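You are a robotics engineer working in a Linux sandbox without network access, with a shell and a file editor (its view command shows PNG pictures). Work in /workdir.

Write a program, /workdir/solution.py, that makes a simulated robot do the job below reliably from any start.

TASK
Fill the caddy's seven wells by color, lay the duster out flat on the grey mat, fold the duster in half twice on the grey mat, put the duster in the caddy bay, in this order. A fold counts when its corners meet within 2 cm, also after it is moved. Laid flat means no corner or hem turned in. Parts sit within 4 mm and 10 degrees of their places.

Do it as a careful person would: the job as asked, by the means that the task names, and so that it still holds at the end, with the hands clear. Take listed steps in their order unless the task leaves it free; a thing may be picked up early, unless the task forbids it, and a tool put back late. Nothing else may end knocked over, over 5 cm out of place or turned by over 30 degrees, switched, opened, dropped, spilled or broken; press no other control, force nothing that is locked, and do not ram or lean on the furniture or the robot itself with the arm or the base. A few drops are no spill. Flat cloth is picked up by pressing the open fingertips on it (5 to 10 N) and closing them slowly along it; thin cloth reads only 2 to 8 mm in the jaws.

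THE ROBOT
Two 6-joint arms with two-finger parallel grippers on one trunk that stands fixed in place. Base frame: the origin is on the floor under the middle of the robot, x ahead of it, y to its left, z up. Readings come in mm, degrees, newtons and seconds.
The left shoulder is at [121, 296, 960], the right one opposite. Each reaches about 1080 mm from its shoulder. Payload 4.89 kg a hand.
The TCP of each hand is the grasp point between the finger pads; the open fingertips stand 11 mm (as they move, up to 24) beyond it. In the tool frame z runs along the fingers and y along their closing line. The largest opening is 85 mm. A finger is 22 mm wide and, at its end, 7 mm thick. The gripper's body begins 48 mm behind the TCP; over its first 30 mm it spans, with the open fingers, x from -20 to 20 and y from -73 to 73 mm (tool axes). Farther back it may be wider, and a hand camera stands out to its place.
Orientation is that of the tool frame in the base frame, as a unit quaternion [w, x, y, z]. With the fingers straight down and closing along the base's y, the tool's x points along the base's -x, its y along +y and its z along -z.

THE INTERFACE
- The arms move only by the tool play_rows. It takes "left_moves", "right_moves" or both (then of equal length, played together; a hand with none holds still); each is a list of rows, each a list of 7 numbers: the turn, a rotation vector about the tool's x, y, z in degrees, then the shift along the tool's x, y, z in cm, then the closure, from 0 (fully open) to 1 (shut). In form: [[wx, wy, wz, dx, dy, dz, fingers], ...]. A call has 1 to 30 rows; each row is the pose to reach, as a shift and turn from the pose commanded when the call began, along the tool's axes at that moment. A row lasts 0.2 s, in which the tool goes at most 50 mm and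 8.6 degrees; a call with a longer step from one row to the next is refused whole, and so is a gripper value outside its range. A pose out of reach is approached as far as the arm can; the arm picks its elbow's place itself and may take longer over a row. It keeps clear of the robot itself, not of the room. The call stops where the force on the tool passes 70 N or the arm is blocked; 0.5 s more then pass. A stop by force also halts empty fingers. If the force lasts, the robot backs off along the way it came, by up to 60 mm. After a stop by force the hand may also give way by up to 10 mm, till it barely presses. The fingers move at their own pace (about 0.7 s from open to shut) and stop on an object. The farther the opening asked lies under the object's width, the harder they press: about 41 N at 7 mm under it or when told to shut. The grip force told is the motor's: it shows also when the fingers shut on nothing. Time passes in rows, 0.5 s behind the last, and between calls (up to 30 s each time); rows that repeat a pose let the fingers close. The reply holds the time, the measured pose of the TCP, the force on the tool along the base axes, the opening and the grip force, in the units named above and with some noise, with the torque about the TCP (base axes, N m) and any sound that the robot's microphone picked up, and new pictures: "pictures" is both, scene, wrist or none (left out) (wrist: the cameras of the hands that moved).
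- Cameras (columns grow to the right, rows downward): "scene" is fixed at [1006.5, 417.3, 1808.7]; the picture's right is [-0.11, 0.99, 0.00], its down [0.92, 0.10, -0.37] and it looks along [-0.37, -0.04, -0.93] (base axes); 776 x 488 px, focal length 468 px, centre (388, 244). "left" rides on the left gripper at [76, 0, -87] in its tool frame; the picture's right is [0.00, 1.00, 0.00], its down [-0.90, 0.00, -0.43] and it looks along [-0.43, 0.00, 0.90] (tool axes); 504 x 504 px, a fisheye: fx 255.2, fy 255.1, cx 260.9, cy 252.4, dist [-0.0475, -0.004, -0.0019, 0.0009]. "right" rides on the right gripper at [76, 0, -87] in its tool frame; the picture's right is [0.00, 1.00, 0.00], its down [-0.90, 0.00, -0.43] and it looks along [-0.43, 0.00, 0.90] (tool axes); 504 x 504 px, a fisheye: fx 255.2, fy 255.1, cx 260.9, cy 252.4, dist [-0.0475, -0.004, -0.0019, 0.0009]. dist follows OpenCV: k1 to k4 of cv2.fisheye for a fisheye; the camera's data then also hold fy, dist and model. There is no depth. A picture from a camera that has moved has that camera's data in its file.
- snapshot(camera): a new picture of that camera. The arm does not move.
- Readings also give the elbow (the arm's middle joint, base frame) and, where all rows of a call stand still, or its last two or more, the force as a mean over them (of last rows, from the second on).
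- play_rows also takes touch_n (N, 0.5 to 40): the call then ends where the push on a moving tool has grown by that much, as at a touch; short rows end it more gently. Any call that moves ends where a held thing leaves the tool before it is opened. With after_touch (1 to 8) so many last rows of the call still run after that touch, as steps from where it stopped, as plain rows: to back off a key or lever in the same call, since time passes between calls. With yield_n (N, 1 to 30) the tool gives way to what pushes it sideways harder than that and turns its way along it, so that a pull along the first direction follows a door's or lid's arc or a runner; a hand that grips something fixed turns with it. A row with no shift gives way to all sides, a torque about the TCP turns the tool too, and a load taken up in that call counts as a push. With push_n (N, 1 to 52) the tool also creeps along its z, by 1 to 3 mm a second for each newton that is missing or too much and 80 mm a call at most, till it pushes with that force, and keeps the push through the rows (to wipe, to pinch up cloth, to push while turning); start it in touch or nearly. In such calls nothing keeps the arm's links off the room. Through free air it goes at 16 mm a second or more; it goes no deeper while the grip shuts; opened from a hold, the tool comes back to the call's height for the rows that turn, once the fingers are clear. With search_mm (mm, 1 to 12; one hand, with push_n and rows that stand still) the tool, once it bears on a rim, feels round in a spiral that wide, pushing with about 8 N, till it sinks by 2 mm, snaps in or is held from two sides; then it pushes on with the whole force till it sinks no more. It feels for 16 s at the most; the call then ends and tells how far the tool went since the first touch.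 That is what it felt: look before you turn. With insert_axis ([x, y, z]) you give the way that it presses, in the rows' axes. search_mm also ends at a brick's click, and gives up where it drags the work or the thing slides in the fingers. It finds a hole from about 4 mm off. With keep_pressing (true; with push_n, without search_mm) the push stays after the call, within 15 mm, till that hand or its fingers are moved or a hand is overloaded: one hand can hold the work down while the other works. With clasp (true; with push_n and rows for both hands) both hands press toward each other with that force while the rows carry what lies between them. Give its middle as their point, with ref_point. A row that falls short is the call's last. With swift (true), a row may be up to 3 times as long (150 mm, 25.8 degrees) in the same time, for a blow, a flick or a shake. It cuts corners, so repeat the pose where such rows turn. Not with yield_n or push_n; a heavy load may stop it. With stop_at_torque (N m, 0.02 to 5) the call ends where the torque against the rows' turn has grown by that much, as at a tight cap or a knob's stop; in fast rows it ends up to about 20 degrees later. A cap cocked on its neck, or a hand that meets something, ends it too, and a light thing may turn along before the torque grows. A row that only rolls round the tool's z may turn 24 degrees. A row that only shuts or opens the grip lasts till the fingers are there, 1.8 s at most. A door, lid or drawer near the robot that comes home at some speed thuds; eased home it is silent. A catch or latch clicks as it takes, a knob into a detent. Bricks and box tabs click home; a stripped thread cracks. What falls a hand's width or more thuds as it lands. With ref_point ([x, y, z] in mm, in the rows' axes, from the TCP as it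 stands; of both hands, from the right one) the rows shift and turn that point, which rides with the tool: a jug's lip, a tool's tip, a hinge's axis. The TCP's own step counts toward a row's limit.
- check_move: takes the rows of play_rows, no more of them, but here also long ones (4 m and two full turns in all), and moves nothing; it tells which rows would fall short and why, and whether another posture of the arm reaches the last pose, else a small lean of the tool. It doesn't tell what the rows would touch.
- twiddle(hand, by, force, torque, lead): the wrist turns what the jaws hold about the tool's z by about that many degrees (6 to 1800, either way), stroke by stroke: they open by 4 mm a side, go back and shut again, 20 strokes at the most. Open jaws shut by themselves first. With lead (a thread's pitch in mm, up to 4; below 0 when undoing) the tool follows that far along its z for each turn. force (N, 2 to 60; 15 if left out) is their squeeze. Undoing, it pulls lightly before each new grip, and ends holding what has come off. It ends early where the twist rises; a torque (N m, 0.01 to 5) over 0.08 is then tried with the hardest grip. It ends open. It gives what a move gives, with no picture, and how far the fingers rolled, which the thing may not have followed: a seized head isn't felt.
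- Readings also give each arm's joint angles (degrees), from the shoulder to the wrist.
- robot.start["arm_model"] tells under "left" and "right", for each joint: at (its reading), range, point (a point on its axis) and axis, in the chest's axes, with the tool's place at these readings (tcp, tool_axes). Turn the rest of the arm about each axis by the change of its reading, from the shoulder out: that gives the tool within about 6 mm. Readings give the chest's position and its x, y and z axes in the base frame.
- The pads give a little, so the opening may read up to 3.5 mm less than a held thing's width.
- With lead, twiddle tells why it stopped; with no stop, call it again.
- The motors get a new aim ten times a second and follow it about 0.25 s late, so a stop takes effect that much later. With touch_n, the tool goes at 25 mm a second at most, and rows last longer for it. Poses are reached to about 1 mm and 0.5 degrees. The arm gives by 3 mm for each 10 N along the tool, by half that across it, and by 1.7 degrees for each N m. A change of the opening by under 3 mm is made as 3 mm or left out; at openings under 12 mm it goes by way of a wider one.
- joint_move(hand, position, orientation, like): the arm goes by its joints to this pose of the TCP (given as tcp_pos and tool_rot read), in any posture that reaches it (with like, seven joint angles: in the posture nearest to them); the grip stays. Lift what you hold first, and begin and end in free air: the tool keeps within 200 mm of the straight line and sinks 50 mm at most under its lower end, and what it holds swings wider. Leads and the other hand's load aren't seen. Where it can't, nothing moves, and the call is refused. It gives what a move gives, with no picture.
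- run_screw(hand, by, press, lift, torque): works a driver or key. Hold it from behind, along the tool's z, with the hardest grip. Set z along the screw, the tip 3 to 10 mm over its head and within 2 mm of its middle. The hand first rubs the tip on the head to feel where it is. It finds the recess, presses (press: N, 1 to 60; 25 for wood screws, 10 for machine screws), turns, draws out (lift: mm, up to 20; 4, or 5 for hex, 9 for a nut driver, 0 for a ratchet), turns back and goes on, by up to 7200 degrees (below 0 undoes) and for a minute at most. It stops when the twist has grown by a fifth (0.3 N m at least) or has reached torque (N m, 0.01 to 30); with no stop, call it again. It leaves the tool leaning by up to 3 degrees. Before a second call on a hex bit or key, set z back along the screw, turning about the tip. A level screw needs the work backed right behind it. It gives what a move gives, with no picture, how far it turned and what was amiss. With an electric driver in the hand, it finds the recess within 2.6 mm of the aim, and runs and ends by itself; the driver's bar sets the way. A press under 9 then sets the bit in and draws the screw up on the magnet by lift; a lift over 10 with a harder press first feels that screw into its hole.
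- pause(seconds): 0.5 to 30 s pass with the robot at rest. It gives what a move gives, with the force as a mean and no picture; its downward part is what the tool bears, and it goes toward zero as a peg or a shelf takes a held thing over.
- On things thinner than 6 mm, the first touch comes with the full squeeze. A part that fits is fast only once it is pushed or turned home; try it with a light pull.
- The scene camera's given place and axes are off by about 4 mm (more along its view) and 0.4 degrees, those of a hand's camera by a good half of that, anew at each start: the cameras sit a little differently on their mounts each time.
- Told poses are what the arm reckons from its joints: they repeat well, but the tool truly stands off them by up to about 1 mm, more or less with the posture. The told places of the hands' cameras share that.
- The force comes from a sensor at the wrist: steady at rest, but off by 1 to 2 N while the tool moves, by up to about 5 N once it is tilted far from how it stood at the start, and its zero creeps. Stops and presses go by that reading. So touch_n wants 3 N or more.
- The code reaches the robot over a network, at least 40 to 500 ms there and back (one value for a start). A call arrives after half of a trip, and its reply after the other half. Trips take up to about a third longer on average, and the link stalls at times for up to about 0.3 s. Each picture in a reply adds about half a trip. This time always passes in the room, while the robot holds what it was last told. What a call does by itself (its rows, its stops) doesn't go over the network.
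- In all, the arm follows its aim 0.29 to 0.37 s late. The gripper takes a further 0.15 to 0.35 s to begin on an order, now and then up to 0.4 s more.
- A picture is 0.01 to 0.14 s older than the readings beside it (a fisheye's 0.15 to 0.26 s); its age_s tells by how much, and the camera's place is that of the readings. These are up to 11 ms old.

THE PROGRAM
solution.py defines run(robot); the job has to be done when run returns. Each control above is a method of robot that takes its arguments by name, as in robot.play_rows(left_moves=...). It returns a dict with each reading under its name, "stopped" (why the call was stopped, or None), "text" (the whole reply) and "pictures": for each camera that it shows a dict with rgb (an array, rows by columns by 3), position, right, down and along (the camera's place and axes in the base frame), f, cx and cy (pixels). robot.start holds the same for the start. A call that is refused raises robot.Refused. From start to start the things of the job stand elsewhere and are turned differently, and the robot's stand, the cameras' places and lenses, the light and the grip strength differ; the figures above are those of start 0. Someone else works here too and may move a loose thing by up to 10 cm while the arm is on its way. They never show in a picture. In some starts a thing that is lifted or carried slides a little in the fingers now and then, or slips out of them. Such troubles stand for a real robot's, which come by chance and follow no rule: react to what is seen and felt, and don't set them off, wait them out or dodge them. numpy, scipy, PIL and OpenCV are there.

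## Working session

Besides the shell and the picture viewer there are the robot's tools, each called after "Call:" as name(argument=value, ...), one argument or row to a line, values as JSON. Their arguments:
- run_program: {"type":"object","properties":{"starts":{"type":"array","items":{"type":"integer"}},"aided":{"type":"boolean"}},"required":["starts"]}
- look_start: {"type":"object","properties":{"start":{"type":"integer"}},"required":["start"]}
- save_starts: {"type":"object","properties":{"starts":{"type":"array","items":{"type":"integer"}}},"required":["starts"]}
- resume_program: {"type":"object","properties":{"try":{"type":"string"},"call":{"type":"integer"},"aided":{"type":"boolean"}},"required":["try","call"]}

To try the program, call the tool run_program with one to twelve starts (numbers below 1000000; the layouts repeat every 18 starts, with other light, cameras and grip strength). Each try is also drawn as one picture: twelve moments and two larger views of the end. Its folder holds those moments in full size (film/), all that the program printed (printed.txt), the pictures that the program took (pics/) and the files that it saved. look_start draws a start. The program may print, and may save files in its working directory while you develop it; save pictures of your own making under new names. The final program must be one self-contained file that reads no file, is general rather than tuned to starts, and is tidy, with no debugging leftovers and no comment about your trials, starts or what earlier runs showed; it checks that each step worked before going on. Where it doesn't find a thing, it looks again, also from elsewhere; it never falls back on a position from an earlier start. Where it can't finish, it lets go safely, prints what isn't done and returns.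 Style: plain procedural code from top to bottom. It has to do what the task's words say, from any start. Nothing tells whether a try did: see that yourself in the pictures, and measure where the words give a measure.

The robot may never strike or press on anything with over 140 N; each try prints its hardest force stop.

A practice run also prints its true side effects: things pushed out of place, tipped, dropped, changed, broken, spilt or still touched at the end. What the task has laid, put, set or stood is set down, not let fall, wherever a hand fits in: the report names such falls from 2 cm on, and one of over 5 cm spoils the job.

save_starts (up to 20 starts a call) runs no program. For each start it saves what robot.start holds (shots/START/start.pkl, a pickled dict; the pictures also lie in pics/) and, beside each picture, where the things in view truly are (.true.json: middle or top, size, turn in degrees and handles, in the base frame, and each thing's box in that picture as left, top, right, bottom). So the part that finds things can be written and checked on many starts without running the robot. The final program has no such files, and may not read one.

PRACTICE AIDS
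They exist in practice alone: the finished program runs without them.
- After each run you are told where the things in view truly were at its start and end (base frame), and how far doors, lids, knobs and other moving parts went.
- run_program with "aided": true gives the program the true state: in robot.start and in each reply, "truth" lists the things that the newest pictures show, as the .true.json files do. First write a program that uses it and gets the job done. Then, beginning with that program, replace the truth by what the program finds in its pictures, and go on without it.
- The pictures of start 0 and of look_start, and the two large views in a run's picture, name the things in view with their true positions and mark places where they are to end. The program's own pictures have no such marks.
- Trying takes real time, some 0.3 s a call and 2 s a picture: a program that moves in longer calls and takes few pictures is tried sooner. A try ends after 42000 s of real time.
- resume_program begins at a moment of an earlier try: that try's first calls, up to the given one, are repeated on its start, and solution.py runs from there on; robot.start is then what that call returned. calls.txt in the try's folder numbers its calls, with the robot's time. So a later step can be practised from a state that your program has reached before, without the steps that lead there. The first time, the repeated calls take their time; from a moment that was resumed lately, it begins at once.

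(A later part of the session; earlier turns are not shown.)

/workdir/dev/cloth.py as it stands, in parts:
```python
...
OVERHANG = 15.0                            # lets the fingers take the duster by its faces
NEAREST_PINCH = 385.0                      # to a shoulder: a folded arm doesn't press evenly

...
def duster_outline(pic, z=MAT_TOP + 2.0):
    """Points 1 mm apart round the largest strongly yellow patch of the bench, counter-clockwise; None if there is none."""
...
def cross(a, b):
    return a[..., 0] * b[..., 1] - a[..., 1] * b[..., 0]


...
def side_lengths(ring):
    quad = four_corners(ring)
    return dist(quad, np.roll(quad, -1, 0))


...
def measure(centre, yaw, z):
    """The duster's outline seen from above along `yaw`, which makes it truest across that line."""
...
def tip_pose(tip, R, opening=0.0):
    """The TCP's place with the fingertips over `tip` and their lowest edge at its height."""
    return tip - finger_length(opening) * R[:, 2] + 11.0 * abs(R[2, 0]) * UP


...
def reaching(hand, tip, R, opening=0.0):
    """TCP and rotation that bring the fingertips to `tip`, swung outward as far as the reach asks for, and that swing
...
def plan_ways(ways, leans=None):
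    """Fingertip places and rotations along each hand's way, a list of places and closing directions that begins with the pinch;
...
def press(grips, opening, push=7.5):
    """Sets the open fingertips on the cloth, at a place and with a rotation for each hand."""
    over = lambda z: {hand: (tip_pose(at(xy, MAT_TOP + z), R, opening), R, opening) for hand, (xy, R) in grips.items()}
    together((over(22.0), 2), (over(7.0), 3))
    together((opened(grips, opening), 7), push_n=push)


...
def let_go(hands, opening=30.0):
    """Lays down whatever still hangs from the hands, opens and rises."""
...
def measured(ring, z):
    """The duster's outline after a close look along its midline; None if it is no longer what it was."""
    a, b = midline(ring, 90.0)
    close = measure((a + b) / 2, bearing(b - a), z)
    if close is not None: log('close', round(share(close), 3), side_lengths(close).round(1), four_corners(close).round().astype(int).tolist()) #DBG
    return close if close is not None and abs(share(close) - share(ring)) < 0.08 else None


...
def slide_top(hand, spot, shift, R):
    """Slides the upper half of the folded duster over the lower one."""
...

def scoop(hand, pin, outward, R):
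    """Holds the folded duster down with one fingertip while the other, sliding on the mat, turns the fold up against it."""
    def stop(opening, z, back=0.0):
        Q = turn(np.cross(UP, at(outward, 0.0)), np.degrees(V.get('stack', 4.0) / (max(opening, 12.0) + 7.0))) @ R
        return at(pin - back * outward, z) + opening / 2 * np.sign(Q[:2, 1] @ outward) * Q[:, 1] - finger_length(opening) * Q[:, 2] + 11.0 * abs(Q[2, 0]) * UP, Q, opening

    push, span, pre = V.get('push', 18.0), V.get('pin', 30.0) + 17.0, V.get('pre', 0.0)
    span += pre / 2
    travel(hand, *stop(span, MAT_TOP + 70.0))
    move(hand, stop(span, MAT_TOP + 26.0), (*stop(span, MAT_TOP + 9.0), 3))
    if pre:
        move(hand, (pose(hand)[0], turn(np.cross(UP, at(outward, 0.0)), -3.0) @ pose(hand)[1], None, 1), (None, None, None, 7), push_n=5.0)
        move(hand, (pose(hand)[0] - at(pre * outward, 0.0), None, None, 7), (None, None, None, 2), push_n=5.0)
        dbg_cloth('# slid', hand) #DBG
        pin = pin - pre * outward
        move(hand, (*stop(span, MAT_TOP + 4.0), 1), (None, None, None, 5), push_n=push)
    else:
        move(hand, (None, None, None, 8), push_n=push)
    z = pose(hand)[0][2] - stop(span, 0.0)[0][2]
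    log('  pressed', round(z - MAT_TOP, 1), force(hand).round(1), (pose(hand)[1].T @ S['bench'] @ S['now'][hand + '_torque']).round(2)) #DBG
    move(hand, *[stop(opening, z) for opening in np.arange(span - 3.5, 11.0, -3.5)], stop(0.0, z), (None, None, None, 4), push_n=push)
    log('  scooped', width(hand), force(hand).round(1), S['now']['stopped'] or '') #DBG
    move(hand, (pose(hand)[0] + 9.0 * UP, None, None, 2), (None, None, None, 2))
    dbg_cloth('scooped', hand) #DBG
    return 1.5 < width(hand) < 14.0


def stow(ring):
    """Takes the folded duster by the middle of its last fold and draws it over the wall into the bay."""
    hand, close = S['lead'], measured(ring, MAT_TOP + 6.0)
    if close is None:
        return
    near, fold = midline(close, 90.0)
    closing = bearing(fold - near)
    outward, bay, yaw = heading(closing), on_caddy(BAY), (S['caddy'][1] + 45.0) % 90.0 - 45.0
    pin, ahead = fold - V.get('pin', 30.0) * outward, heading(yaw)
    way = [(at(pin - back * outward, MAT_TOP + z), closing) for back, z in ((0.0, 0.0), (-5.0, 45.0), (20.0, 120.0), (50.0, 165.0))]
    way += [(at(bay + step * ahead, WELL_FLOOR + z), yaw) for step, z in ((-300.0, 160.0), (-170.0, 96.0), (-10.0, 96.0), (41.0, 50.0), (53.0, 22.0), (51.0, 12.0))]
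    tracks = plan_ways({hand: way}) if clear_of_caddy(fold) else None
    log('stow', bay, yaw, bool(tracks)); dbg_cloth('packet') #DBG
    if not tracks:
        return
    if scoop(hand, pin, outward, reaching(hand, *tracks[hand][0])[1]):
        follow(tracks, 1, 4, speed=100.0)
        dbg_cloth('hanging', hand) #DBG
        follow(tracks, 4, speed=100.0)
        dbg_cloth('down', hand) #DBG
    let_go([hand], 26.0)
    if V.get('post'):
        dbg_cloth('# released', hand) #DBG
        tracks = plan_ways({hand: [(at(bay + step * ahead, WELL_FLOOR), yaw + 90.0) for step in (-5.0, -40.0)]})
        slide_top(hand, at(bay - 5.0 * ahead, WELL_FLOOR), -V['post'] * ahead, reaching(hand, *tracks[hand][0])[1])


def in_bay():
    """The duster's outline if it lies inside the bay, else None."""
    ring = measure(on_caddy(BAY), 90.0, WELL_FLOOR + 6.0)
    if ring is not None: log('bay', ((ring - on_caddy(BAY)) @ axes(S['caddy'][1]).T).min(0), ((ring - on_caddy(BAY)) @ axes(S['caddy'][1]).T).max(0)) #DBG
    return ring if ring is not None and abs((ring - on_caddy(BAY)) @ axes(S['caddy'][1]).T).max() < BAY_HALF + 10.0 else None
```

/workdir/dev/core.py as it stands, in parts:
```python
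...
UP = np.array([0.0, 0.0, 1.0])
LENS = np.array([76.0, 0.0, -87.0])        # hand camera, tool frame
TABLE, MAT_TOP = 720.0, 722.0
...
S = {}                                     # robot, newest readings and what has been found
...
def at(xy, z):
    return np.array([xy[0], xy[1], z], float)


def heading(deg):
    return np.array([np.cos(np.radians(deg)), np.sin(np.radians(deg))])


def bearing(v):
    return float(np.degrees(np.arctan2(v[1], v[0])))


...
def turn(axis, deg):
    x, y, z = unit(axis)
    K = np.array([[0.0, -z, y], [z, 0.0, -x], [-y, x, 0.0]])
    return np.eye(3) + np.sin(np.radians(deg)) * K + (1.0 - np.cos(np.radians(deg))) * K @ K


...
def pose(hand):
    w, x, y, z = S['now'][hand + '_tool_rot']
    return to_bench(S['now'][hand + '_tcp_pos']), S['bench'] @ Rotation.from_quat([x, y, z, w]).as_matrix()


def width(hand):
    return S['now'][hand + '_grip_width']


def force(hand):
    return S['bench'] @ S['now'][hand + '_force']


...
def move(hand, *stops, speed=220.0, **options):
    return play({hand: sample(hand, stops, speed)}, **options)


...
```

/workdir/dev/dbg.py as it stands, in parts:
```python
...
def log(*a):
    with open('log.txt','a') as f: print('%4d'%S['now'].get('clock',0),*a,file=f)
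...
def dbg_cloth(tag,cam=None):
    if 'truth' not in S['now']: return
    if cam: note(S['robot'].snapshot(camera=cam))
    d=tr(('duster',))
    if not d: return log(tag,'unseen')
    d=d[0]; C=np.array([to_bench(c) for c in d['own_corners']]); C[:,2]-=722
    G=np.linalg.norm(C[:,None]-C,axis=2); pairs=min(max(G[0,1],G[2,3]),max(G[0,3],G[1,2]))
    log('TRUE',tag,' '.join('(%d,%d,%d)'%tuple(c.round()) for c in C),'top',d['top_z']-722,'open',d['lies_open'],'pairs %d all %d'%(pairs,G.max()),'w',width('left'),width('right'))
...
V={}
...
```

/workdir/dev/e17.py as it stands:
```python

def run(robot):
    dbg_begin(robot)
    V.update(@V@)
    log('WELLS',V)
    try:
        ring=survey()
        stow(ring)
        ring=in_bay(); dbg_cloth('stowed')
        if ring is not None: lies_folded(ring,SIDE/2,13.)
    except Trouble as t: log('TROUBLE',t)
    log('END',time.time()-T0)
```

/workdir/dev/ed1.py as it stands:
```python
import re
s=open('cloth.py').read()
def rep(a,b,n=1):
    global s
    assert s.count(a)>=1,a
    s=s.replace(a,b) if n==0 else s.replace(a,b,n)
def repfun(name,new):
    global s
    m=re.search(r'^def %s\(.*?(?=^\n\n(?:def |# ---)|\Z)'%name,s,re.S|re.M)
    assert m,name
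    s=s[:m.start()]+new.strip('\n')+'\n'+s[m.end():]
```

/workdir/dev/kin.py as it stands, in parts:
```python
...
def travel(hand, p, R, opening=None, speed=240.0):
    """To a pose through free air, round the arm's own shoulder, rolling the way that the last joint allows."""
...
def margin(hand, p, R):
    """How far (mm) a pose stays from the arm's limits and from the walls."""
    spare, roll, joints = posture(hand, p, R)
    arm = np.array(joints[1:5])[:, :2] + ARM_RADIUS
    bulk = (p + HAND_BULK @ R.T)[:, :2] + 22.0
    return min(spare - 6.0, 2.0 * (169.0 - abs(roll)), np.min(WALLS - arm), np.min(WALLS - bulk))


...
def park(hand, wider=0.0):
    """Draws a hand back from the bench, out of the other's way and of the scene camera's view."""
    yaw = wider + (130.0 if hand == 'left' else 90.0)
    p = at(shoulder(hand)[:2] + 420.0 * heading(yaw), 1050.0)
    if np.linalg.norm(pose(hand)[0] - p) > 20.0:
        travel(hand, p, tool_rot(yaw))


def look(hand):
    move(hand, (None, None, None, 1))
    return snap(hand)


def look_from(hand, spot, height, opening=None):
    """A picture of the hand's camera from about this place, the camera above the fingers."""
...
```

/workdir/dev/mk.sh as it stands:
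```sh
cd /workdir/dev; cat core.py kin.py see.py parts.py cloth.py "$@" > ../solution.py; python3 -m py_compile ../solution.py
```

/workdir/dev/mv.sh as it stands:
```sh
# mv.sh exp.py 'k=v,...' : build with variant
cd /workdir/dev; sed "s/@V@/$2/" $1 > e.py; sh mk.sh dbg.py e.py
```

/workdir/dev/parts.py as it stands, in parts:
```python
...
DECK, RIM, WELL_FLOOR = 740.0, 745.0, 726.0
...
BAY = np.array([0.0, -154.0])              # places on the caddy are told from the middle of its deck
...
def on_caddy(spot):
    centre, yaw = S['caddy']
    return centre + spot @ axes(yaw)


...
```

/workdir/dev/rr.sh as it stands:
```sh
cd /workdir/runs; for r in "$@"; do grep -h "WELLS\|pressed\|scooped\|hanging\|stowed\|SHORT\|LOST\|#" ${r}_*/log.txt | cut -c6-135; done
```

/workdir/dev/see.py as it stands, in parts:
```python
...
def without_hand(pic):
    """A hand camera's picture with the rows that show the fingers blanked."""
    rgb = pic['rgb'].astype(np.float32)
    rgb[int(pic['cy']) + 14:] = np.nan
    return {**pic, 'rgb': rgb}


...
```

View /workdir/my/a.png

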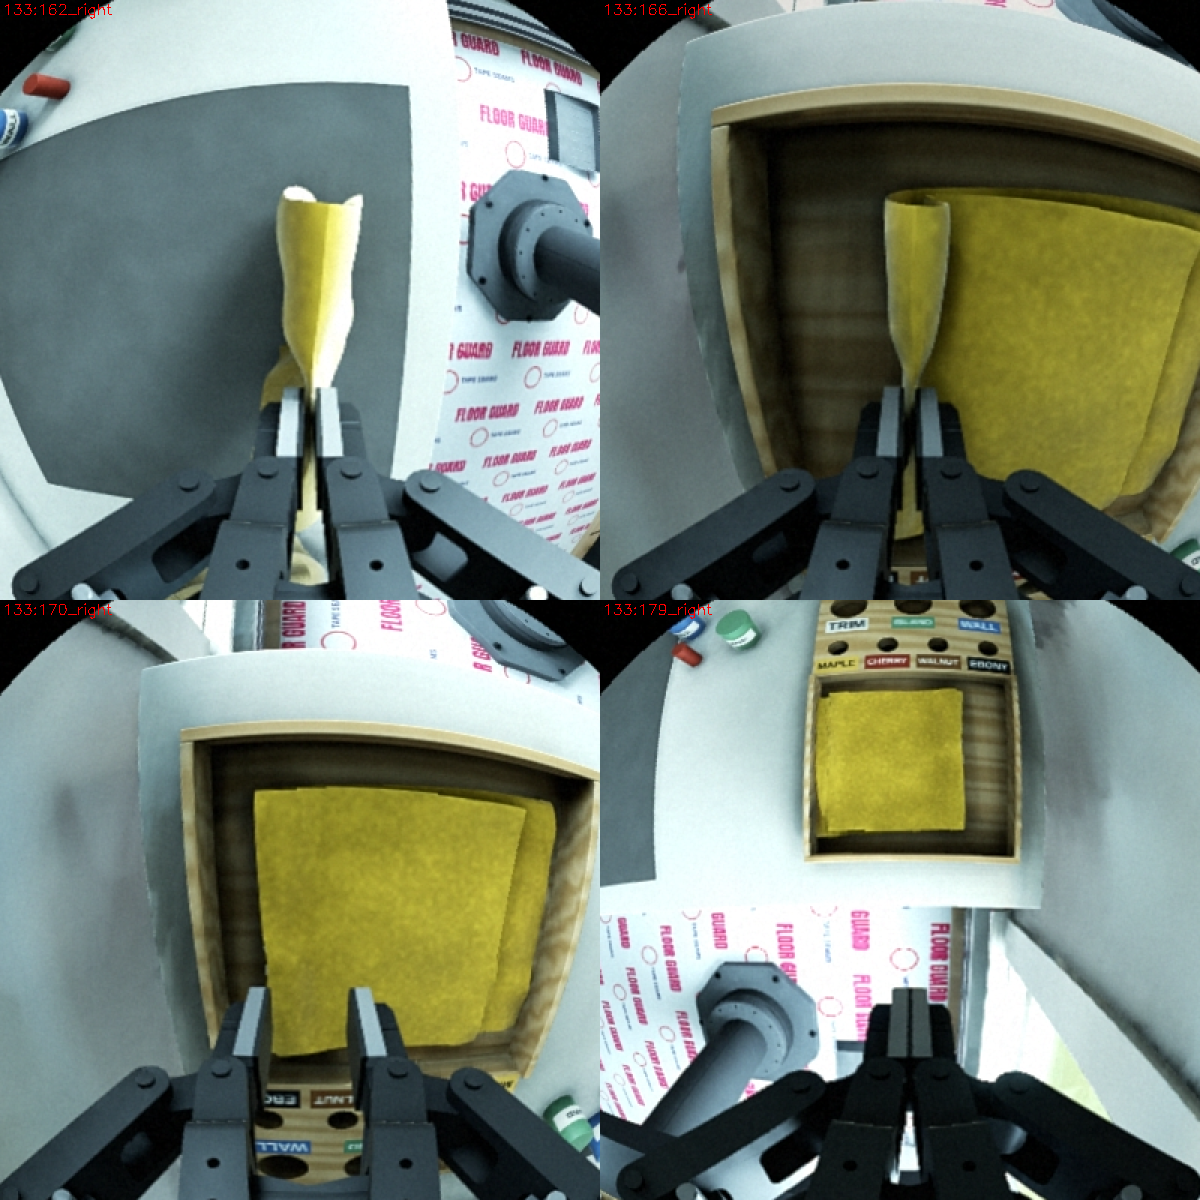

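```bash
cd /workdir/dev; cp cloth.py old_cloth_9.txt; cat > /tmp/e.py <<'EOF'
exec(open('ed1.py').read())
repfun('measure','''
def view_over(centre, yaw, height):
    """A picture from above, taken along `yaw`, which makes it truest across that line."""
    hand, aside = S['lead'], 0.2 * (height - TABLE)
    views = [(at(centre + side * aside * heading(a), height) - rot(a, 8.0) @ LENS, rot(a, 8.0))
             for side, rot in ((-1.0, reach_rot), (1.0, tool_rot)) for a in (yaw, yaw + 180.0)]
    views = [view for view in views if margin(hand, *view) > 0.0]
    if views:
        travel(hand, *views[0], 0.0)
    return without_hand(look(hand) if views else look_from(hand, centre, height, 0.0))
''')
rep('''    close = measure((a + b) / 2, bearing(b - a), z)
''','''    close = duster_outline(view_over((a + b) / 2, bearing(b - a), 1100.0), z)
    park(S['lead'])
''')
repfun('scoop','''
def scoop(hand, pin, outward, R):
    """Holds the folded duster down with one fingertip while the other, sliding on the mat, turns the fold up against it."""
    def stop(opening, z):
        Q = turn(np.cross(UP, at(outward, 0.0)), np.degrees(4.0 / (max(opening, 12.0) + 7.0))) @ R
        return tip_pose(at(pin, z), Q, opening) + opening / 2 * np.sign(Q[:2, 1] @ outward) * Q[:, 1], Q, opening

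    span, push = PIN + 17.0, 17.0
    travel(hand, *stop(span, MAT_TOP + 70.0))
    move(hand, stop(span, MAT_TOP + 26.0), (*stop(span, MAT_TOP + 9.0), 3))
    move(hand, (None, None, None, 8), push_n=push)
    z = pose(hand)[0][2] - stop(span, 0.0)[0][2]
    log('  pressed', round(z - MAT_TOP, 1), force(hand).round(1)) #DBG
    move(hand, *[stop(opening, z) for opening in np.arange(span - 3.5, 11.0, -3.5)], stop(0.0, z), (None, None, None, 4), push_n=push)
    log('  scooped', width(hand), force(hand).round(1), S['now']['stopped'] or '') #DBG
    move(hand, (pose(hand)[0] + 9.0 * UP, None, None, 2), (None, None, None, 2))
    dbg_cloth('scooped', hand) #DBG
    return 1.5 < width(hand) < 14.0
''')
rep("V.get('pin', 30.0)","PIN")
rep("NEAREST_PINCH =","PIN = 30.0                                 # from a fold to the finger that holds the cloth down beside it\nNEAREST_PINCH =")
rep("(41.0, 50.0), (53.0, 22.0), (51.0, 12.0)","(51.0, 50.0), (63.0, 22.0), (61.0, 12.0)")
rep('''    let_go([hand], 26.0)
    if V.get('post'):
        dbg_cloth('# released', hand) #DBG
        tracks = plan_ways({hand: [(at(bay + step * ahead, WELL_FLOOR), yaw + 90.0) for step in (-5.0, -40.0)]})
        slide_top(hand, at(bay - 5.0 * ahead, WELL_FLOOR), -V['post'] * ahead, reaching(hand, *tracks[hand][0])[1])
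''','''    let_go([hand], 24.0)
    if V.get('post'):
        ring = in_bay(); dbg_cloth('# released') #DBG
        tracks = plan_ways({hand: [(at(bay + step * ahead, WELL_FLOOR), yaw + 90.0) for step in (5.0, -30.0)]})
        slide_top(hand, at(bay + 5.0 * ahead, WELL_FLOOR), -V['post'] * ahead, reaching(hand, *tracks[hand][0])[1])
''')
rep("ring = measure(on_caddy(BAY), 90.0, WELL_FLOOR + 6.0)","ring = duster_outline(view_over(on_caddy(BAY), 90.0, 965.0), WELL_FLOOR + 6.0)")
rep("if ring is not None: log('bay',","if ring is not None: log('# bay', side_lengths(ring).round(),")
open('cloth.py','w').write(s)
EOF
python3 /tmp/e.py; sh mv.sh e17.py 'post=25.'; grep -n "measure(" cloth.py
```

```text
(no output)
```

Call:
resume_program(
  try="116_start133",
  call=114,
  aided=true,
)

```text
start 133: the program ran to its end; ended at 373 s after 31 calls; force stops 0; side effects: none; picture: runs/126_start133/film.png
truly, at the start (base frame, mm): paint pot middle [1065.0, -389.0, 746.0], turned -119.0 degrees; paint pot middle [873.0, -339.0, 746.0], turned -111.0 degrees; paint pot middle [923.0, -250.0, 746.0], turned -110.0 degrees; wax stick middle [970.0, -359.0, 745.0], turned -23.0 degrees; wax stick middle [861.0, -268.0, 745.0], turned -41.0 degrees; wax stick middle [998.0, -273.0, 745.0], turned -60.0 degrees; wax stick middle [943.0, -404.0, 745.0], turned -59.0 degrees; duster middle [674.0, -317.0, 735.0], its own corners [[637.0, -254.0, 721.0], [563.0, -313.0, 721.0], [805.0, -355.0, 721.0], [771.0, -225.0, 726.0]], 34% lying open; grey mat top [798.0, -25.0, 722.0], turned -90.0 degrees; caddy bay top [686.0, -533.0, 726.0], turned -90.0 degrees; touch-up caddy middle [748.0, -533.0, 738.0], turned -90.0 degrees; work shorts middle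 [768.0, 330.0, 746.0], its own corners (two of the hem, then the upper outer ends) [[845.0, 302.0, 721.0], [668.0, 294.0, 721.0], [779.0, 334.0, 741.0], [789.0, 305.0, 748.0]], the middle of its top edge [840.0, 289.0, 744.0], 21% lying open
truly, at the end (base frame, mm): paint pot middle [1065.0, -389.0, 746.0], turned -119.0 degrees; paint pot middle [873.0, -339.0, 746.0], turned -111.0 degrees; paint pot middle [923.0, -250.0, 746.0], turned -110.0 degrees; wax stick middle [970.0, -359.0, 745.0], turned -23.0 degrees; wax stick middle [861.0, -268.0, 745.0], turned -41.0 degrees; wax stick middle [998.0, -273.0, 745.0], turned -60.0 degrees; wax stick middle [943.0, -404.0, 745.0], turned -59.0 degrees; duster middle [687.0, -516.0, 730.0], its own corners [[760.0, -456.0, 733.0], [755.0, -457.0, 733.0], [752.0, -440.0, 727.0], [754.0, -440.0, 727.0]], 26% lying open; grey mat top [798.0, -25.0, 722.0], turned -90.0 degrees; caddy bay top [686.0, -533.0, 726.0], turned -90.0 degrees; touch-up caddy middle [748.0, -533.0, 738.0], turned -90.0 degrees
```

Call:
resume_program(
  try="116_start129",
  call=85,
  aided=true,
)

```text
start 129: the program ran to its end; ended at 300 s after 31 calls; force stops 0; side effects: none; picture: runs/127_start129/film.png
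truly, at the start (base frame, mm): paint pot middle [931.0, -249.0, 746.0], turned -151.0 degrees; paint pot middle [926.0, -325.0, 746.0], turned 73.0 degrees; paint pot middle [1018.0, -252.0, 746.0], turned 13.0 degrees; wax stick middle [869.0, -263.0, 745.0], turned -116.0 degrees; wax stick middle [827.0, -264.0, 745.0], turned -18.0 degrees; wax stick middle [1026.0, -364.0, 745.0], turned 45.0 degrees; wax stick middle [830.0, -346.0, 745.0], turned -105.0 degrees; duster middle [654.0, -272.0, 735.0], its own corners [[638.0, -208.0, 721.0], [557.0, -256.0, 721.0], [773.0, -309.0, 721.0], [727.0, -180.0, 722.0]], 32% lying open; grey mat top [798.0, 25.0, 722.0], turned -90.0 degrees; caddy bay top [686.0, -483.0, 726.0], turned -90.0 degrees
truly, at the end (base frame, mm): paint pot middle [931.0, -249.0, 746.0], turned -151.0 degrees; paint pot middle [926.0, -325.0, 746.0], turned 73.0 degrees; paint pot middle [1018.0, -252.0, 746.0], turned 13.0 degrees; wax stick middle [869.0, -263.0, 745.0], turned -116.0 degrees; wax stick middle [827.0, -264.0, 745.0], turned -18.0 degrees; wax stick middle [1026.0, -364.0, 745.0], turned 45.0 degrees; wax stick middle [830.0, -346.0, 745.0], turned -105.0 degrees; duster middle [694.0, -468.0, 729.0], its own corners [[766.0, -391.0, 738.0], [762.0, -413.0, 729.0], [771.0, -414.0, 736.0], [768.0, -395.0, 728.0]], 26% lying open; grey mat top [798.0, 25.0, 722.0], turned -90.0 degrees; caddy bay top [686.0, -483.0, 726.0], turned -90.0 degrees; touch-up caddy middle [748.0, -483.0, 738.0], turned -90.0 degrees
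```

Call:
resume_program(
  try="116_start134",
  call=121,
  aided=true,
)

```text
start 134: the program ran to its end; ended at 399 s after 31 calls; force stops 0; side effects: none; picture: runs/128_start134/film.png
truly, at the start (base frame, mm): paint pot middle [954.0, 484.0, 746.0], turned 107.0 degrees; paint pot middle [877.0, 432.0, 746.0], turned 144.0 degrees; paint pot middle [829.0, 476.0, 746.0], turned -65.0 degrees; wax stick middle [841.0, 364.0, 745.0], turned 125.0 degrees; wax stick middle [800.0, 432.0, 745.0], turned -42.0 degrees; wax stick middle [1023.0, 472.0, 745.0], turned 164.0 degrees; wax stick middle [812.0, 393.0, 745.0], turned -44.0 degrees; duster middle [708.0, 234.0, 736.0], its own corners [[627.0, 238.0, 721.0], [631.0, 159.0, 721.0], [794.0, 302.0, 721.0], [736.0, 354.0, 722.0]], 32% lying open; grey mat top [582.0, 547.0, 722.0], turned -45.0 degrees; caddy bay top [862.0, 108.0, 726.0], turned -45.0 degrees; work shorts middle [310.0, 776.0, 746.0], its own corners (two of the hem, then the upper outer ends) [[384.0, 811.0, 721.0], [265.0, 680.0, 721.0], [314.0, 787.0, 741.0], [342.0, 773.0, 748.0]], the middle of its top edge [389.0, 798.0, 744.0], 21% lying open
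truly, at the end (base frame, mm): paint pot middle [954.0, 484.0, 746.0], turned 107.0 degrees; paint pot middle [877.0, 432.0, 746.0], turned 144.0 degrees; paint pot middle [829.0, 476.0, 746.0], turned -65.0 degrees; wax stick middle [841.0, 364.0, 745.0], turned 125.0 degrees; wax stick middle [800.0, 432.0, 745.0], turned -42.0 degrees; wax stick middle [1023.0, 472.0, 745.0], turned 164.0 degrees; wax stick middle [812.0, 393.0, 745.0], turned -44.0 degrees; duster middle [851.0, 122.0, 730.0], its own corners [[859.0, 213.0, 747.0], [855.0, 212.0, 744.0], [843.0, 221.0, 727.0], [845.0, 222.0, 727.0]], 25% lying open; grey mat top [582.0, 547.0, 722.0], turned -45.0 degrees; caddy bay top [862.0, 108.0, 726.0], turned -45.0 degrees; touch-up caddy middle [906.0, 152.0, 738.0], turned -45.0 degrees
```

```bash
cd /workdir/dev; sh rr.sh 126 127 128
```

```text
WELLS {'post': 25.0}
  pressed 2.3 [ 0.8  1.9 16.7]
  scooped 4.3 [ 1.8 10.6 16. ] 
TRUE scooped (-26,-204,3) (-21,-204,3) (-23,-211,1) (-31,-204,1) top 23.0 open 0.23 pairs 7 all 10 w 15.9 3.5
TRUE hanging (-32,-160,55) (-9,-139,44) (-2,-126,12) (-9,-123,14) top 182.0 open 0.08 pairs 33 all 62 w 15.9 2.4
# bay [160. 164. 160. 159.] [-81.   -85.98] [86.63 84.67]
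TRUE # released (455,-38,7) (454,-44,7) (429,-47,5) (434,-45,5) top 23.0 open 0.27 pairs 6 all 27 w 15.9 0.0
# bay [159. 150. 161. 155.] [-97. -83.] [63.17 85.99]
TRUE stowed (431,-38,11) (432,-43,11) (415,-46,5) (415,-44,5) top 23.0 open 0.26 pairs 5 all 18 w 15.9 0.0
WELLS {'post': 25.0}
  pressed 3.1 [ 2.4  1.9 17.1]
  scooped 4.6 [ 0.3 10.4 14.8] 
TRUE scooped (-15,-218,3) (-11,-210,3) (-19,-211,9) (-20,-213,1) top 19.0 open 0.24 pairs 8 all 10 w 16.3 3.4
TRUE hanging (-12,-151,13) (-9,-150,42) (-19,-170,47) (-11,-125,14) top 177.0 open 0.06 pairs 26 all 56 w 16.3 2.7
# bay [153. 167. 161. 157.] [-81. -75.] [89.   91.91]
TRUE # released (435,-32,9) (462,-37,7) (463,-27,13) (443,-30,6) top 24.0 open 0.28 pairs 11 all 28 w 16.3 0.0
# bay [156. 166. 159. 149.] [-99.98 -76.95] [66.97 91.8 ]
TRUE stowed (416,-32,16) (438,-36,7) (439,-27,14) (420,-30,6) top 22.0 open 0.26 pairs 11 all 24 w 16.3 0.0
WELLS {'post': 25.0}
  pressed 2.9 [-5.1  2.5 16.1]
  scooped 4.6 [-1.6 10.8 14.7] 
TRUE scooped (47,-202,5) (48,-202,3) (52,-207,1) (45,-201,1) top 19.0 open 0.23 pairs 6 all 8 w 4.2 16.0
TRUE hanging (48,-158,45) (48,-148,41) (52,-131,13) (59,-113,18) top 178.0 open 0.07 pairs 19 all 53 w 4.2 16.0
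# bay [151. 165. 161. 159.] [-83.97 -83.7 ] [82.49 80.47]
TRUE # released (453,-40,11) (450,-44,8) (426,-47,5) (430,-45,5) top 19.0 open 0.28 pairs 5 all 27 w 0.0 16.0
# bay [152. 149. 162. 156.] [-95.89 -82.  ] [60.99 82.9 ]
TRUE stowed (432,-40,25) (430,-44,22) (415,-46,5) (416,-44,5) top 26.0 open 0.25 pairs 5 all 26 w 0.0 16.0
```

```bash
cd /workdir/dev; grep -n "slide_top" old_cloth_*.txt e*.py | head -20; cd ../runs; grep -l "slide" */log.txt | head -40; cat 125_*/log.txt
```

```text
old_cloth_4.txt:470:def slide_top(hand, xy, shift, R):
old_cloth_4.txt:490:    slide_top(hand, spots[0], -V.get('slide', 23.0) * outward, R)
old_cloth_4.txt:498:    slide_top(hand, spots[0] + 3.0 * outward, V.get('slide', 23.0) * outward, R)
old_cloth_5.txt:470:def slide_top(hand, xy, shift, R):
old_cloth_5.txt:490:    slide_top(hand, spots[0], -V.get('slide', 23.0) * outward, R)
old_cloth_5.txt:498:    slide_top(hand, spots[0] + 3.0 * outward, V.get('slide', 23.0) * outward, R)
old_cloth_6.txt:467:def slide_top(hand, xy, shift, R):
old_cloth_6.txt:489:    slide_top(hand, spots[0], -V.get('slide', 23.0) * outward, R)
old_cloth_6.txt:497:    slide_top(hand, spots[0] + 3.0 * outward, V.get('slide', 23.0) * outward, R)
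old_cloth_7.txt:550:def slide_top(hand, xy, shift, R):
old_cloth_7.txt:570:    slide_top(hand, middle, -SLIDE * outward, R)
old_cloth_7.txt:576:        slide_top(hand, middle, -overhang * outward, R)
old_cloth_7.txt:584:    slide_top(hand, middle + 3.0 * outward, SLIDE * outward, R)
old_cloth_8.txt:550:def slide_top(hand, xy, shift, R):
old_cloth_8.txt:570:    slide_top(hand, middle, -SLIDE * outward, R)
old_cloth_8.txt:576:        slide_top(hand, middle, -overhang * outward, R)
old_cloth_8.txt:584:    slide_top(hand, middle + 3.0 * outward, SLIDE * outward, R)
old_cloth_9.txt:555:def slide_top(hand, spot, shift, R):
old_cloth_9.txt:697:        slide_top(hand, at(bay - 5.0 * ahead, WELL_FLOOR), -V['post'] * ahead, reaching(hand, *tracks[hand][0])[1])
103_start42/log.txt
103_start47/log.txt
103_start59/log.txt
103_start95/log.txt
 304 WELLS {'pin': 20.0, 'push': 16.0, 'pre': 25.0}
 304 TRUE survey (-30,-204,3) (-26,-202,2) (-23,-207,1) (-30,-203,1) top 18.0 open 0.26 pairs 5 all 8 w 15.9 16.5
 317 close 0.248 [145.5 151.2 151.4 146.4] [[119, -212], [125, -67], [-25, -56], [-28, -207]]
 317 stow [ 508. -112.] 0.0 True
 317 TRUE packet (-30,-204,3) (-26,-202,2) (-23,-207,1) (-30,-203,1) top 18.0 open 0.26 pairs 5 all 8 w 15.9 0.0
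 329 TRUE # slid (-31,-212,2) (-27,-210,2) (-23,-209,1) (-30,-203,1) top 19.0 open 0.25 pairs 9 all 9 w 15.9 50.5
 331   pressed 2.9 [ 2.1  4.7 14.2] [ 0.46 -0.01 -0.03]
 335   scooped 1.9 [-0.6  8.2 14.7] 
 336 TRUE scooped (-33,-229,0) (-29,-227,0) (-25,-227,-1) (-33,-217,1) top 20.0 open 0.24 pairs 12 all 12 w 15.9 1.6
 339 TRUE hanging (-16,-185,29) (-2,-175,2) (1,-176,1) (-26,-147,35) top 180.0 open 0.12 pairs 39 all 52 w 15.9 1.6
 348 TRUE down (415,-28,33) (326,-143,14) (327,-159,-1) (415,-28,25) top 60.0 open 0.3 pairs 21 all 161 w 15.9 1.6
 367 bay [-177.66 -100.22] [ 50.   123.69]
 367 TRUE stowed (415,-28,31) (326,-143,14) (328,-159,-1) (415,-28,25) top 59.0 open 0.31 pairs 22 all 160 w 15.9 0.0
 367 END 234.41436386108398
```

```bash
cd /workdir/dev; sed -n 548,590p old_cloth_8.txt; cd ../runs; grep -h -B1 -A2 "slide" 103_start42/log.txt 103_start47/log.txt 103_start59/log.txt | cut -c1-150 | head -40
```

```text
def slide_top(hand, xy, shift, R):
    """Slides the upper half of the doubled duster over the lower one."""
    travel(hand, tip_pose(at(xy, MAT_TOP + 55.0), R, 85.0), R, 85.0)
    press({hand: (xy, R)}, 85.0, 5.0)
    move(hand, (pose(hand)[0] + at(shift, 0.0), None, None, 7), (None, None, None, 2), push_n=5.0)
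    move(hand, (pose(hand)[0] + 8.0 * UP, None, None, 2), (pose(hand)[0] + 55.0 * UP,))


def raise_ruck(crease, hem):
    """Makes both halves of the doubled duster stand in one ruck along its midline. Fingertips gather only the layer
    that they bear on, so the upper half is slid back while they gather the lower one."""
    outward = unit(hem - crease)
    middle = crease + 42.0 * outward
    for hand in sorted(HANDS, key=lambda h: h != S['lead']):
        tracks = plan_ways({hand: [(at(xy, MAT_TOP), bearing(outward) + 90.0) for xy in (middle, middle - 24.0 * outward, hem)]})
        if tracks:
            break
    else:
        return
    R, _, Q = (reaching(hand, *stop)[1] for stop in tracks[hand])
    slide_top(hand, middle, -SLIDE * outward, R)
    dbg_diff('slid', hand) #DBG
    travel(hand, tip_pose(at(hem, MAT_TOP + 70.0), Q), Q, 85.0)
    overhang = np.clip((hem - hem_at(look(hand), hem - 5.0 * outward, outward)) @ outward, -3.0, 18.0)
    log('  overhang', overhang.round(1)) #DBG
    if overhang > 5.0:
        slide_top(hand, middle, -overhang * outward, R)
    spot = hem + (1.0 - overhang) * outward
    travel(hand, tip_pose(at(spot, MAT_TOP + 55.0), Q, 50.0), Q, 50.0)
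    press({hand: (spot, Q)}, 50.0)
    gather([hand])
    move(hand, (pose(hand)[0] + 25.0 * UP,), (pose(hand)[0] + 4.0 * UP,), speed=60.0)
    move(hand, (None, None, 50.0, 3), (None, None, None, 2), (pose(hand)[0] + 55.0 * UP,))
    dbg_diff('rucked', hand) #DBG
    slide_top(hand, middle + 3.0 * outward, SLIDE * outward, R)
    dbg_diff('back', hand) #DBG
    park(hand)


def hang_by_ruck(crease, hem):
    """Takes the doubled duster by its ruck, hangs it from there and lays it down in four; False if the fingers miss a layer."""
 192 ruck [   1.98 -189.03] [ 21.58 -42.93]
 199   slide from [-0.  -1.6  5.5] [   7.  -147.6    1.7] [ 0.  0. -1.] None [22.4, 47.2, 0.0, 86.8, 134.1, 90.0, 30.1]
 202   slide to [0.2 2.  4.7] [   4.5 -168.7    1.6] [-0.  0. -1.] None
 204 slid span01 282 span32 295 [-3. 17. -9.] [10. 16. -4.] w 30.0 84.7
 219   gathered [(6.5, 2.5)] 
 226 rucked span01 250 span32 257 [  0.  18. -10.] [ 7. 17. -5.] w 30.0 50.4
 232   slide from [-0.5  0.4  3.9] [   8.  -143.7    1.6] [-0.01 -0.   -1.  ] None [22.3, 47.4, 0.0, 86.5, 134.1, 90.3, 29.9]
 234   slide to [-1.5 -3.3  6.5] [  10.3 -121.1    1.7] [-0.  0. -1.] None
 236 back span01 263 span32 257 [ 6.  2. -7.] [ 0.  2. -5.] w 30.0 85.1
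 253 close [147.4 267.6 148.1 289.4]
--
 190 ruck [   0.68 -186.16] [ 18.11 -42.42]
 197   slide from [-0.42 -1.56  6.4 ] [   5.7 -143.     1.7] [ 0. -0. -1.] None [-21.3, 24.4, 0.0, 136.4, 160.6, 90.0, 17.0]
 200   slide to [-0.35  1.63  6.3 ] [   3.  -164.6    1.6] [ 0.  0. -1.] None
 201 slid span01 7 span32 13 [-284.   33.   -3.] [-291.   37.  -13.] w 85.3 30.5
 212   gathered [(22.0, 1.9)] 
 218 rucked span01 9 span32 13 [-250.   28.   -4.] [-248.   32.  -12.] w 50.0 30.5
 223   slide from [-0.99 -0.71  3.  ] [   6.1 -141.9    2. ] [ 0.  0. -1.] None [-21.3, 24.5, 0.0, 136.2, 160.6, 90.0, 16.9]
 226   slide to [-0.78 -1.63  3.  ] [   9.3 -119.3    1.9] [ 0. -0. -1.] None
 227 back span01 8 span32 4 [-264.   29.   -2.] [-251.   29.   -4.] w 85.3 30.5
 250 close [146.  264.8 145.1 287.1]
--
 274 ruck [  -3.83 -189.13] [ 19.9  -47.49]
 282   slide from [-0.57 -0.99  6.5 ] [   3.2 -146.7    0.9] [ 0.  0. -1.] None [-21.4, 24.3, 0.0, 137.1, 161.3, 90.1, 14.1]
 285   slide to [-0.85 -0.71 10.9 ] [  -0.8 -168.9    1.2] [-0.  0. -1.] None
 287 slid span01 18 span32 17 [-294.   49.    0.] [-284.   42.    0.] w 85.1 30.1
 296   gathered [(35.0, 1.6)] 
 303 rucked span01 16 span32 18 [-250.   54.    0.] [-251.   53.   -1.] w 49.7 30.1
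 309   slide from [-0.85 -1.56  8.6 ] [   4.3 -144.5    1.1] [ 0.  0. -1.] None [-21.4, 24.4, 0.0, 136.7, 161.0, 90.0, 14.5]
 312   slide to [ 0.42 -0.42  3.4 ] [   8.3 -122.     1.2] [ 0.  0. -1.] None
 314 back span01 8 span32 17 [-250.   55.    0.] [-263.   61.    0.] w 85.1 30.1
 337 close [145.4 269.6 144.4 288.8]
```

```bash
cd /workdir/dev; cat > /tmp/e.py <<'EOF'
exec(open('ed1.py').read())
repfun('slide_top','''
def slide_top(hand, spot, shift):
    """Slides the upper half of the folded duster over the lower one."""
    tracks = plan_ways({hand: [(at(xy, MAT_TOP), bearing(shift) + 90.0) for xy in (spot, spot + shift)]})
    if tracks:
        R = reaching(hand, *tracks[hand][0])[1]
        travel(hand, tip_pose(at(spot, MAT_TOP + 60.0), R, 85.0), R, 85.0)
        press({hand: (spot, R)}, 85.0, 5.0)
        move(hand, (pose(hand)[0] + at(shift, 0.0), None, None, 7), (None, None, None, 2), push_n=5.0)
        move(hand, (pose(hand)[0] + 8.0 * UP, None, None, 2), (pose(hand)[0] + 55.0 * UP,))
''')
rep('''    pin, ahead = fold - PIN * outward, heading(yaw)
''','''    slide_top(hand, (near + fold) / 2 - 12.0 * outward, -V['slide'] * outward)
    dbg_cloth('# slid', hand) #DBG
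    pin, ahead = fold - (PIN + V['slide'] / 2 - 1.0) * outward, heading(yaw)
''')
i=s.index("    if V.get('post'):"); j=s.index("\n\ndef in_bay")
s=s[:i]+s[j:]
rep("(51.0, 50.0), (63.0, 22.0), (61.0, 12.0)","(50.0, 50.0), (62.0, 22.0), (60.0, 12.0)")
open('cloth.py','w').write(s)
EOF
python3 /tmp/e.py; sh mv.sh e17.py 'slide=26.'; tail -42 cloth.py
```

```text
    travel(hand, *stop(span, MAT_TOP + 70.0))
    move(hand, stop(span, MAT_TOP + 26.0), (*stop(span, MAT_TOP + 9.0), 3))
    move(hand, (None, None, None, 8), push_n=push)
    z = pose(hand)[0][2] - stop(span, 0.0)[0][2]
    log('  pressed', round(z - MAT_TOP, 1), force(hand).round(1)) #DBG
    move(hand, *[stop(opening, z) for opening in np.arange(span - 3.5, 11.0, -3.5)], stop(0.0, z), (None, None, None, 4), push_n=push)
    log('  scooped', width(hand), force(hand).round(1), S['now']['stopped'] or '') #DBG
    move(hand, (pose(hand)[0] + 9.0 * UP, None, None, 2), (None, None, None, 2))
    dbg_cloth('scooped', hand) #DBG
    return 1.5 < width(hand) < 14.0


def stow(ring):
    """Takes the folded duster by the middle of its last fold and draws it over the wall into the bay."""
    hand, close = S['lead'], measured(ring, MAT_TOP + 6.0)
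    if close is None:
        return
    near, fold = midline(close, 90.0)
    closing = bearing(fold - near)
    outward, bay, yaw = heading(closing), on_caddy(BAY), (S['caddy'][1] + 45.0) % 90.0 - 45.0
    slide_top(hand, (near + fold) / 2 - 12.0 * outward, -V['slide'] * outward)
    dbg_cloth('# slid', hand) #DBG
    pin, ahead = fold - (PIN + V['slide'] / 2 - 1.0) * outward, heading(yaw)
    way = [(at(pin - back * outward, MAT_TOP + z), closing) for back, z in ((0.0, 0.0), (-5.0, 45.0), (20.0, 120.0), (50.0, 165.0))]
    way += [(at(bay + step * ahead, WELL_FLOOR + z), yaw) for step, z in ((-300.0, 160.0), (-170.0, 96.0), (-10.0, 96.0), (50.0, 50.0), (62.0, 22.0), (60.0, 12.0))]
    tracks = plan_ways({hand: way}) if clear_of_caddy(fold) else None
    log('stow', bay, yaw, bool(tracks)); dbg_cloth('packet') #DBG
    if not tracks:
        return
    if scoop(hand, pin, outward, reaching(hand, *tracks[hand][0])[1]):
        follow(tracks, 1, 4, speed=100.0)
        dbg_cloth('hanging', hand) #DBG
        follow(tracks, 4, speed=100.0)
        dbg_cloth('down', hand) #DBG
    let_go([hand], 24.0)


def in_bay():
    """The duster's outline if it lies inside the bay, else None."""
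    ring = duster_outline(view_over(on_caddy(BAY), 90.0, 965.0), WELL_FLOOR + 6.0)
    if ring is not None: log('# bay', side_lengths(ring).round(), ((ring - on_caddy(BAY)) @ axes(S['caddy'][1]).T).min(0), ((ring - on_caddy(BAY)) @ axes(S['caddy'][1]).T).max(0)) #DBG
    return ring if ring is not None and abs((ring - on_caddy(BAY)) @ axes(S['caddy'][1]).T).max() < BAY_HALF + 10.0 else None
```

Call:
resume_program(
  try="116_start133",
  call=114,
  aided=true,
)

```text
start 133: the program ran to its end; ended at 366 s after 29 calls; force stops 0; side effects: none; picture: runs/129_start133/film.png
truly, at the start (base frame, mm): paint pot middle [1065.0, -389.0, 746.0], turned -119.0 degrees; paint pot middle [873.0, -339.0, 746.0], turned -111.0 degrees; paint pot middle [923.0, -250.0, 746.0], turned -110.0 degrees; wax stick middle [970.0, -359.0, 745.0], turned -23.0 degrees; wax stick middle [861.0, -268.0, 745.0], turned -41.0 degrees; wax stick middle [998.0, -273.0, 745.0], turned -60.0 degrees; wax stick middle [943.0, -404.0, 745.0], turned -59.0 degrees; duster middle [674.0, -317.0, 735.0], its own corners [[637.0, -254.0, 721.0], [563.0, -313.0, 721.0], [805.0, -355.0, 721.0], [771.0, -225.0, 726.0]], 34% lying open; grey mat top [798.0, -25.0, 722.0], turned -90.0 degrees; caddy bay top [686.0, -533.0, 726.0], turned -90.0 degrees; touch-up caddy middle [748.0, -533.0, 738.0], turned -90.0 degrees; work shorts middle [768.0, 330.0, 746.0], its own corners (two of the hem, then the upper outer ends) [[845.0, 302.0, 721.0], [668.0, 294.0, 721.0], [779.0, 334.0, 741.0], [789.0, 305.0, 748.0]], the middle of its top edge [840.0, 289.0, 744.0], 21% lying open
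truly, at the end (base frame, mm): paint pot middle [1065.0, -389.0, 746.0], turned -119.0 degrees; paint pot middle [873.0, -339.0, 746.0], turned -111.0 degrees; paint pot middle [923.0, -250.0, 746.0], turned -110.0 degrees; wax stick middle [970.0, -359.0, 745.0], turned -23.0 degrees; wax stick middle [861.0, -268.0, 745.0], turned -41.0 degrees; wax stick middle [998.0, -273.0, 745.0], turned -60.0 degrees; wax stick middle [943.0, -404.0, 745.0], turned -59.0 degrees; duster middle [693.0, -542.0, 729.0], its own corners [[775.0, -481.0, 729.0], [766.0, -475.0, 728.0], [763.0, -475.0, 727.0], [765.0, -479.0, 726.0]], 27% lying open; grey mat top [798.0, -25.0, 722.0], turned -90.0 degrees; caddy bay top [686.0, -533.0, 726.0], turned -90.0 degrees; touch-up caddy middle [748.0, -533.0, 738.0], turned -90.0 degrees
```

Call:
resume_program(
  try="116_start129",
  call=85,
  aided=true,
)

```text
start 129: the program ran to its end; ended at 297 s after 29 calls; force stops 0; side effects: none; picture: runs/130_start129/film.png
truly, at the start (base frame, mm): paint pot middle [931.0, -249.0, 746.0], turned -151.0 degrees; paint pot middle [926.0, -325.0, 746.0], turned 73.0 degrees; paint pot middle [1018.0, -252.0, 746.0], turned 13.0 degrees; wax stick middle [869.0, -263.0, 745.0], turned -116.0 degrees; wax stick middle [827.0, -264.0, 745.0], turned -18.0 degrees; wax stick middle [1026.0, -364.0, 745.0], turned 45.0 degrees; wax stick middle [830.0, -346.0, 745.0], turned -105.0 degrees; duster middle [654.0, -272.0, 735.0], its own corners [[638.0, -208.0, 721.0], [557.0, -256.0, 721.0], [773.0, -309.0, 721.0], [727.0, -180.0, 722.0]], 32% lying open; grey mat top [798.0, 25.0, 722.0], turned -90.0 degrees; caddy bay top [686.0, -483.0, 726.0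], turned -90.0 degrees
truly, at the end (base frame, mm): paint pot middle [931.0, -249.0, 746.0], turned -151.0 degrees; paint pot middle [926.0, -325.0, 746.0], turned 73.0 degrees; paint pot middle [1018.0, -252.0, 746.0], turned 13.0 degrees; wax stick middle [869.0, -263.0, 745.0], turned -116.0 degrees; wax stick middle [827.0, -264.0, 745.0], turned -18.0 degrees; wax stick middle [1026.0, -364.0, 745.0], turned 45.0 degrees; wax stick middle [830.0, -346.0, 745.0], turned -105.0 degrees; duster middle [683.0, -456.0, 741.0], its own corners [[670.0, -336.0, 730.0], [663.0, -338.0, 757.0], [743.0, -424.0, 737.0], [747.0, -422.0, 727.0]], 26% lying open; grey mat top [798.0, 25.0, 722.0], turned -90.0 degrees; caddy bay top [686.0, -483.0, 726.0], turned -90.0 degrees; touch-up caddy middle [748.0, -483.0, 738.0], turned -90.0 degrees
```

Call:
resume_program(
  try="116_start134",
  call=121,
  aided=true,
)

```text
start 134: the program ran to its end; ended at 391 s after 29 calls; force stops 0; side effects: none; picture: runs/131_start134/film.png
truly, at the start (base frame, mm): paint pot middle [954.0, 484.0, 746.0], turned 107.0 degrees; paint pot middle [877.0, 432.0, 746.0], turned 144.0 degrees; paint pot middle [829.0, 476.0, 746.0], turned -65.0 degrees; wax stick middle [841.0, 364.0, 745.0], turned 125.0 degrees; wax stick middle [800.0, 432.0, 745.0], turned -42.0 degrees; wax stick middle [1023.0, 472.0, 745.0], turned 164.0 degrees; wax stick middle [812.0, 393.0, 745.0], turned -44.0 degrees; duster middle [708.0, 234.0, 736.0], its own corners [[627.0, 238.0, 721.0], [631.0, 159.0, 721.0], [794.0, 302.0, 721.0], [736.0, 354.0, 722.0]], 32% lying open; grey mat top [582.0, 547.0, 722.0], turned -45.0 degrees; caddy bay top [862.0, 108.0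, 726.0], turned -45.0 degrees; work shorts middle [310.0, 776.0, 746.0], its own corners (two of the hem, then the upper outer ends) [[384.0, 811.0, 721.0], [265.0, 680.0, 721.0], [314.0, 787.0, 741.0], [342.0, 773.0, 748.0]], the middle of its top edge [389.0, 798.0, 744.0], 21% lying open
truly, at the end (base frame, mm): paint pot middle [954.0, 484.0, 746.0], turned 107.0 degrees; paint pot middle [877.0, 432.0, 746.0], turned 144.0 degrees; paint pot middle [829.0, 476.0, 746.0], turned -65.0 degrees; wax stick middle [841.0, 364.0, 745.0], turned 125.0 degrees; wax stick middle [800.0, 432.0, 745.0], turned -42.0 degrees; wax stick middle [1023.0, 472.0, 745.0], turned 164.0 degrees; wax stick middle [812.0, 393.0, 745.0], turned -44.0 degrees; duster middle [864.0, 106.0, 729.0], its own corners [[864.0, 211.0, 730.0], [862.0, 208.0, 728.0], [859.0, 201.0, 727.0], [861.0, 200.0, 727.0]], 27% lying open; grey mat top [582.0, 547.0, 722.0], turned -45.0 degrees; caddy bay top [862.0, 108.0, 726.0], turned -45.0 degrees; touch-up caddy middle [906.0, 152.0, 738.0], turned -45.0 degrees
```

```bash
cd /workdir/dev; ls ../runs | tail -4; sh rr.sh $(ls ../runs | tail -3 | cut -c1-3)
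```

```text
128_start134
129_start133
130_start129
131_start134
WELLS {'slide': 26.0}
TRUE # slid (-29,-222,0) (-27,-213,2) (-23,-208,1) (-30,-203,1) top 19.0 open 0.27 pairs 9 all 19 w 15.9 84.8
  pressed 2.2 [ 0.6  1.7 17.2]
  scooped 7.6 [ 2.1 11.9 14.6] 
TRUE scooped (-35,-222,2) (-30,-223,2) (-26,-217,1) (-32,-210,1) top 27.0 open 0.24 pairs 9 all 13 w 15.9 5.9
TRUE hanging (-39,-135,48) (-14,-119,34) (-7,-114,35) (-15,-110,39) top 181.0 open 0.08 pairs 32 all 40 w 15.9 4.3
# bay [154. 155. 167. 157.] [-74.   -81.61] [96.97 91.01]
TRUE stowed (456,-23,7) (450,-32,6) (450,-35,5) (454,-33,4) top 24.0 open 0.27 pairs 10 all 13 w 15.9 0.0
WELLS {'slide': 26.0}
TRUE # slid (-14,-210,2) (-9,-209,3) (-13,-224,11) (-20,-204,1) top 21.0 open 0.27 pairs 17 all 23 w 16.3 85.1
  pressed 3.0 [-0.2  2.6 16.5]
  scooped 12.2 [ 1.3 12.1 15.2] 
TRUE scooped (-14,-217,2) (-9,-216,3) (-15,-223,9) (-20,-205,1) top 19.0 open 0.24 pairs 13 all 20 w 16.3 11.8
TRUE hanging (-14,-150,29) (-6,-168,42) (-2,-187,41) (-5,-112,34) top 179.0 open 0.08 pairs 39 all 75 w 16.3 11.8
# bay [127. 176. 153. 255.] [-162.16  -52.95] [87. 71.]
TRUE stowed (361,-128,8) (363,-135,35) (449,-55,15) (447,-51,5) top 63.0 open 0.26 pairs 27 all 122 w 16.3 0.0
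WELLS {'slide': 26.0}
TRUE # slid (49,-223,0) (47,-212,2) (52,-205,1) (47,-199,1) top 22.0 open 0.26 pairs 10 all 23 w 84.7 16.0
  pressed 2.4 [-4.8  3.  16.1]
  scooped 6.8 [-1.1 11.  14.8] 
TRUE scooped (45,-235,-1) (46,-228,0) (52,-221,0) (46,-210,1) top 20.0 open 0.25 pairs 12 all 24 w 3.4 16.0
TRUE hanging (47,-151,30) (54,-142,27) (51,-129,32) (62,-112,35) top 178.0 open 0.07 pairs 20 all 41 w 3.0 16.0
# bay [153. 155. 165. 151.] [-75.   -86.99] [82.25 77.8 ]
TRUE stowed (437,-38,8) (438,-42,6) (441,-49,5) (443,-48,5) top 19.0 open 0.27 pairs 4 all 11 w 0.0 16.0
```

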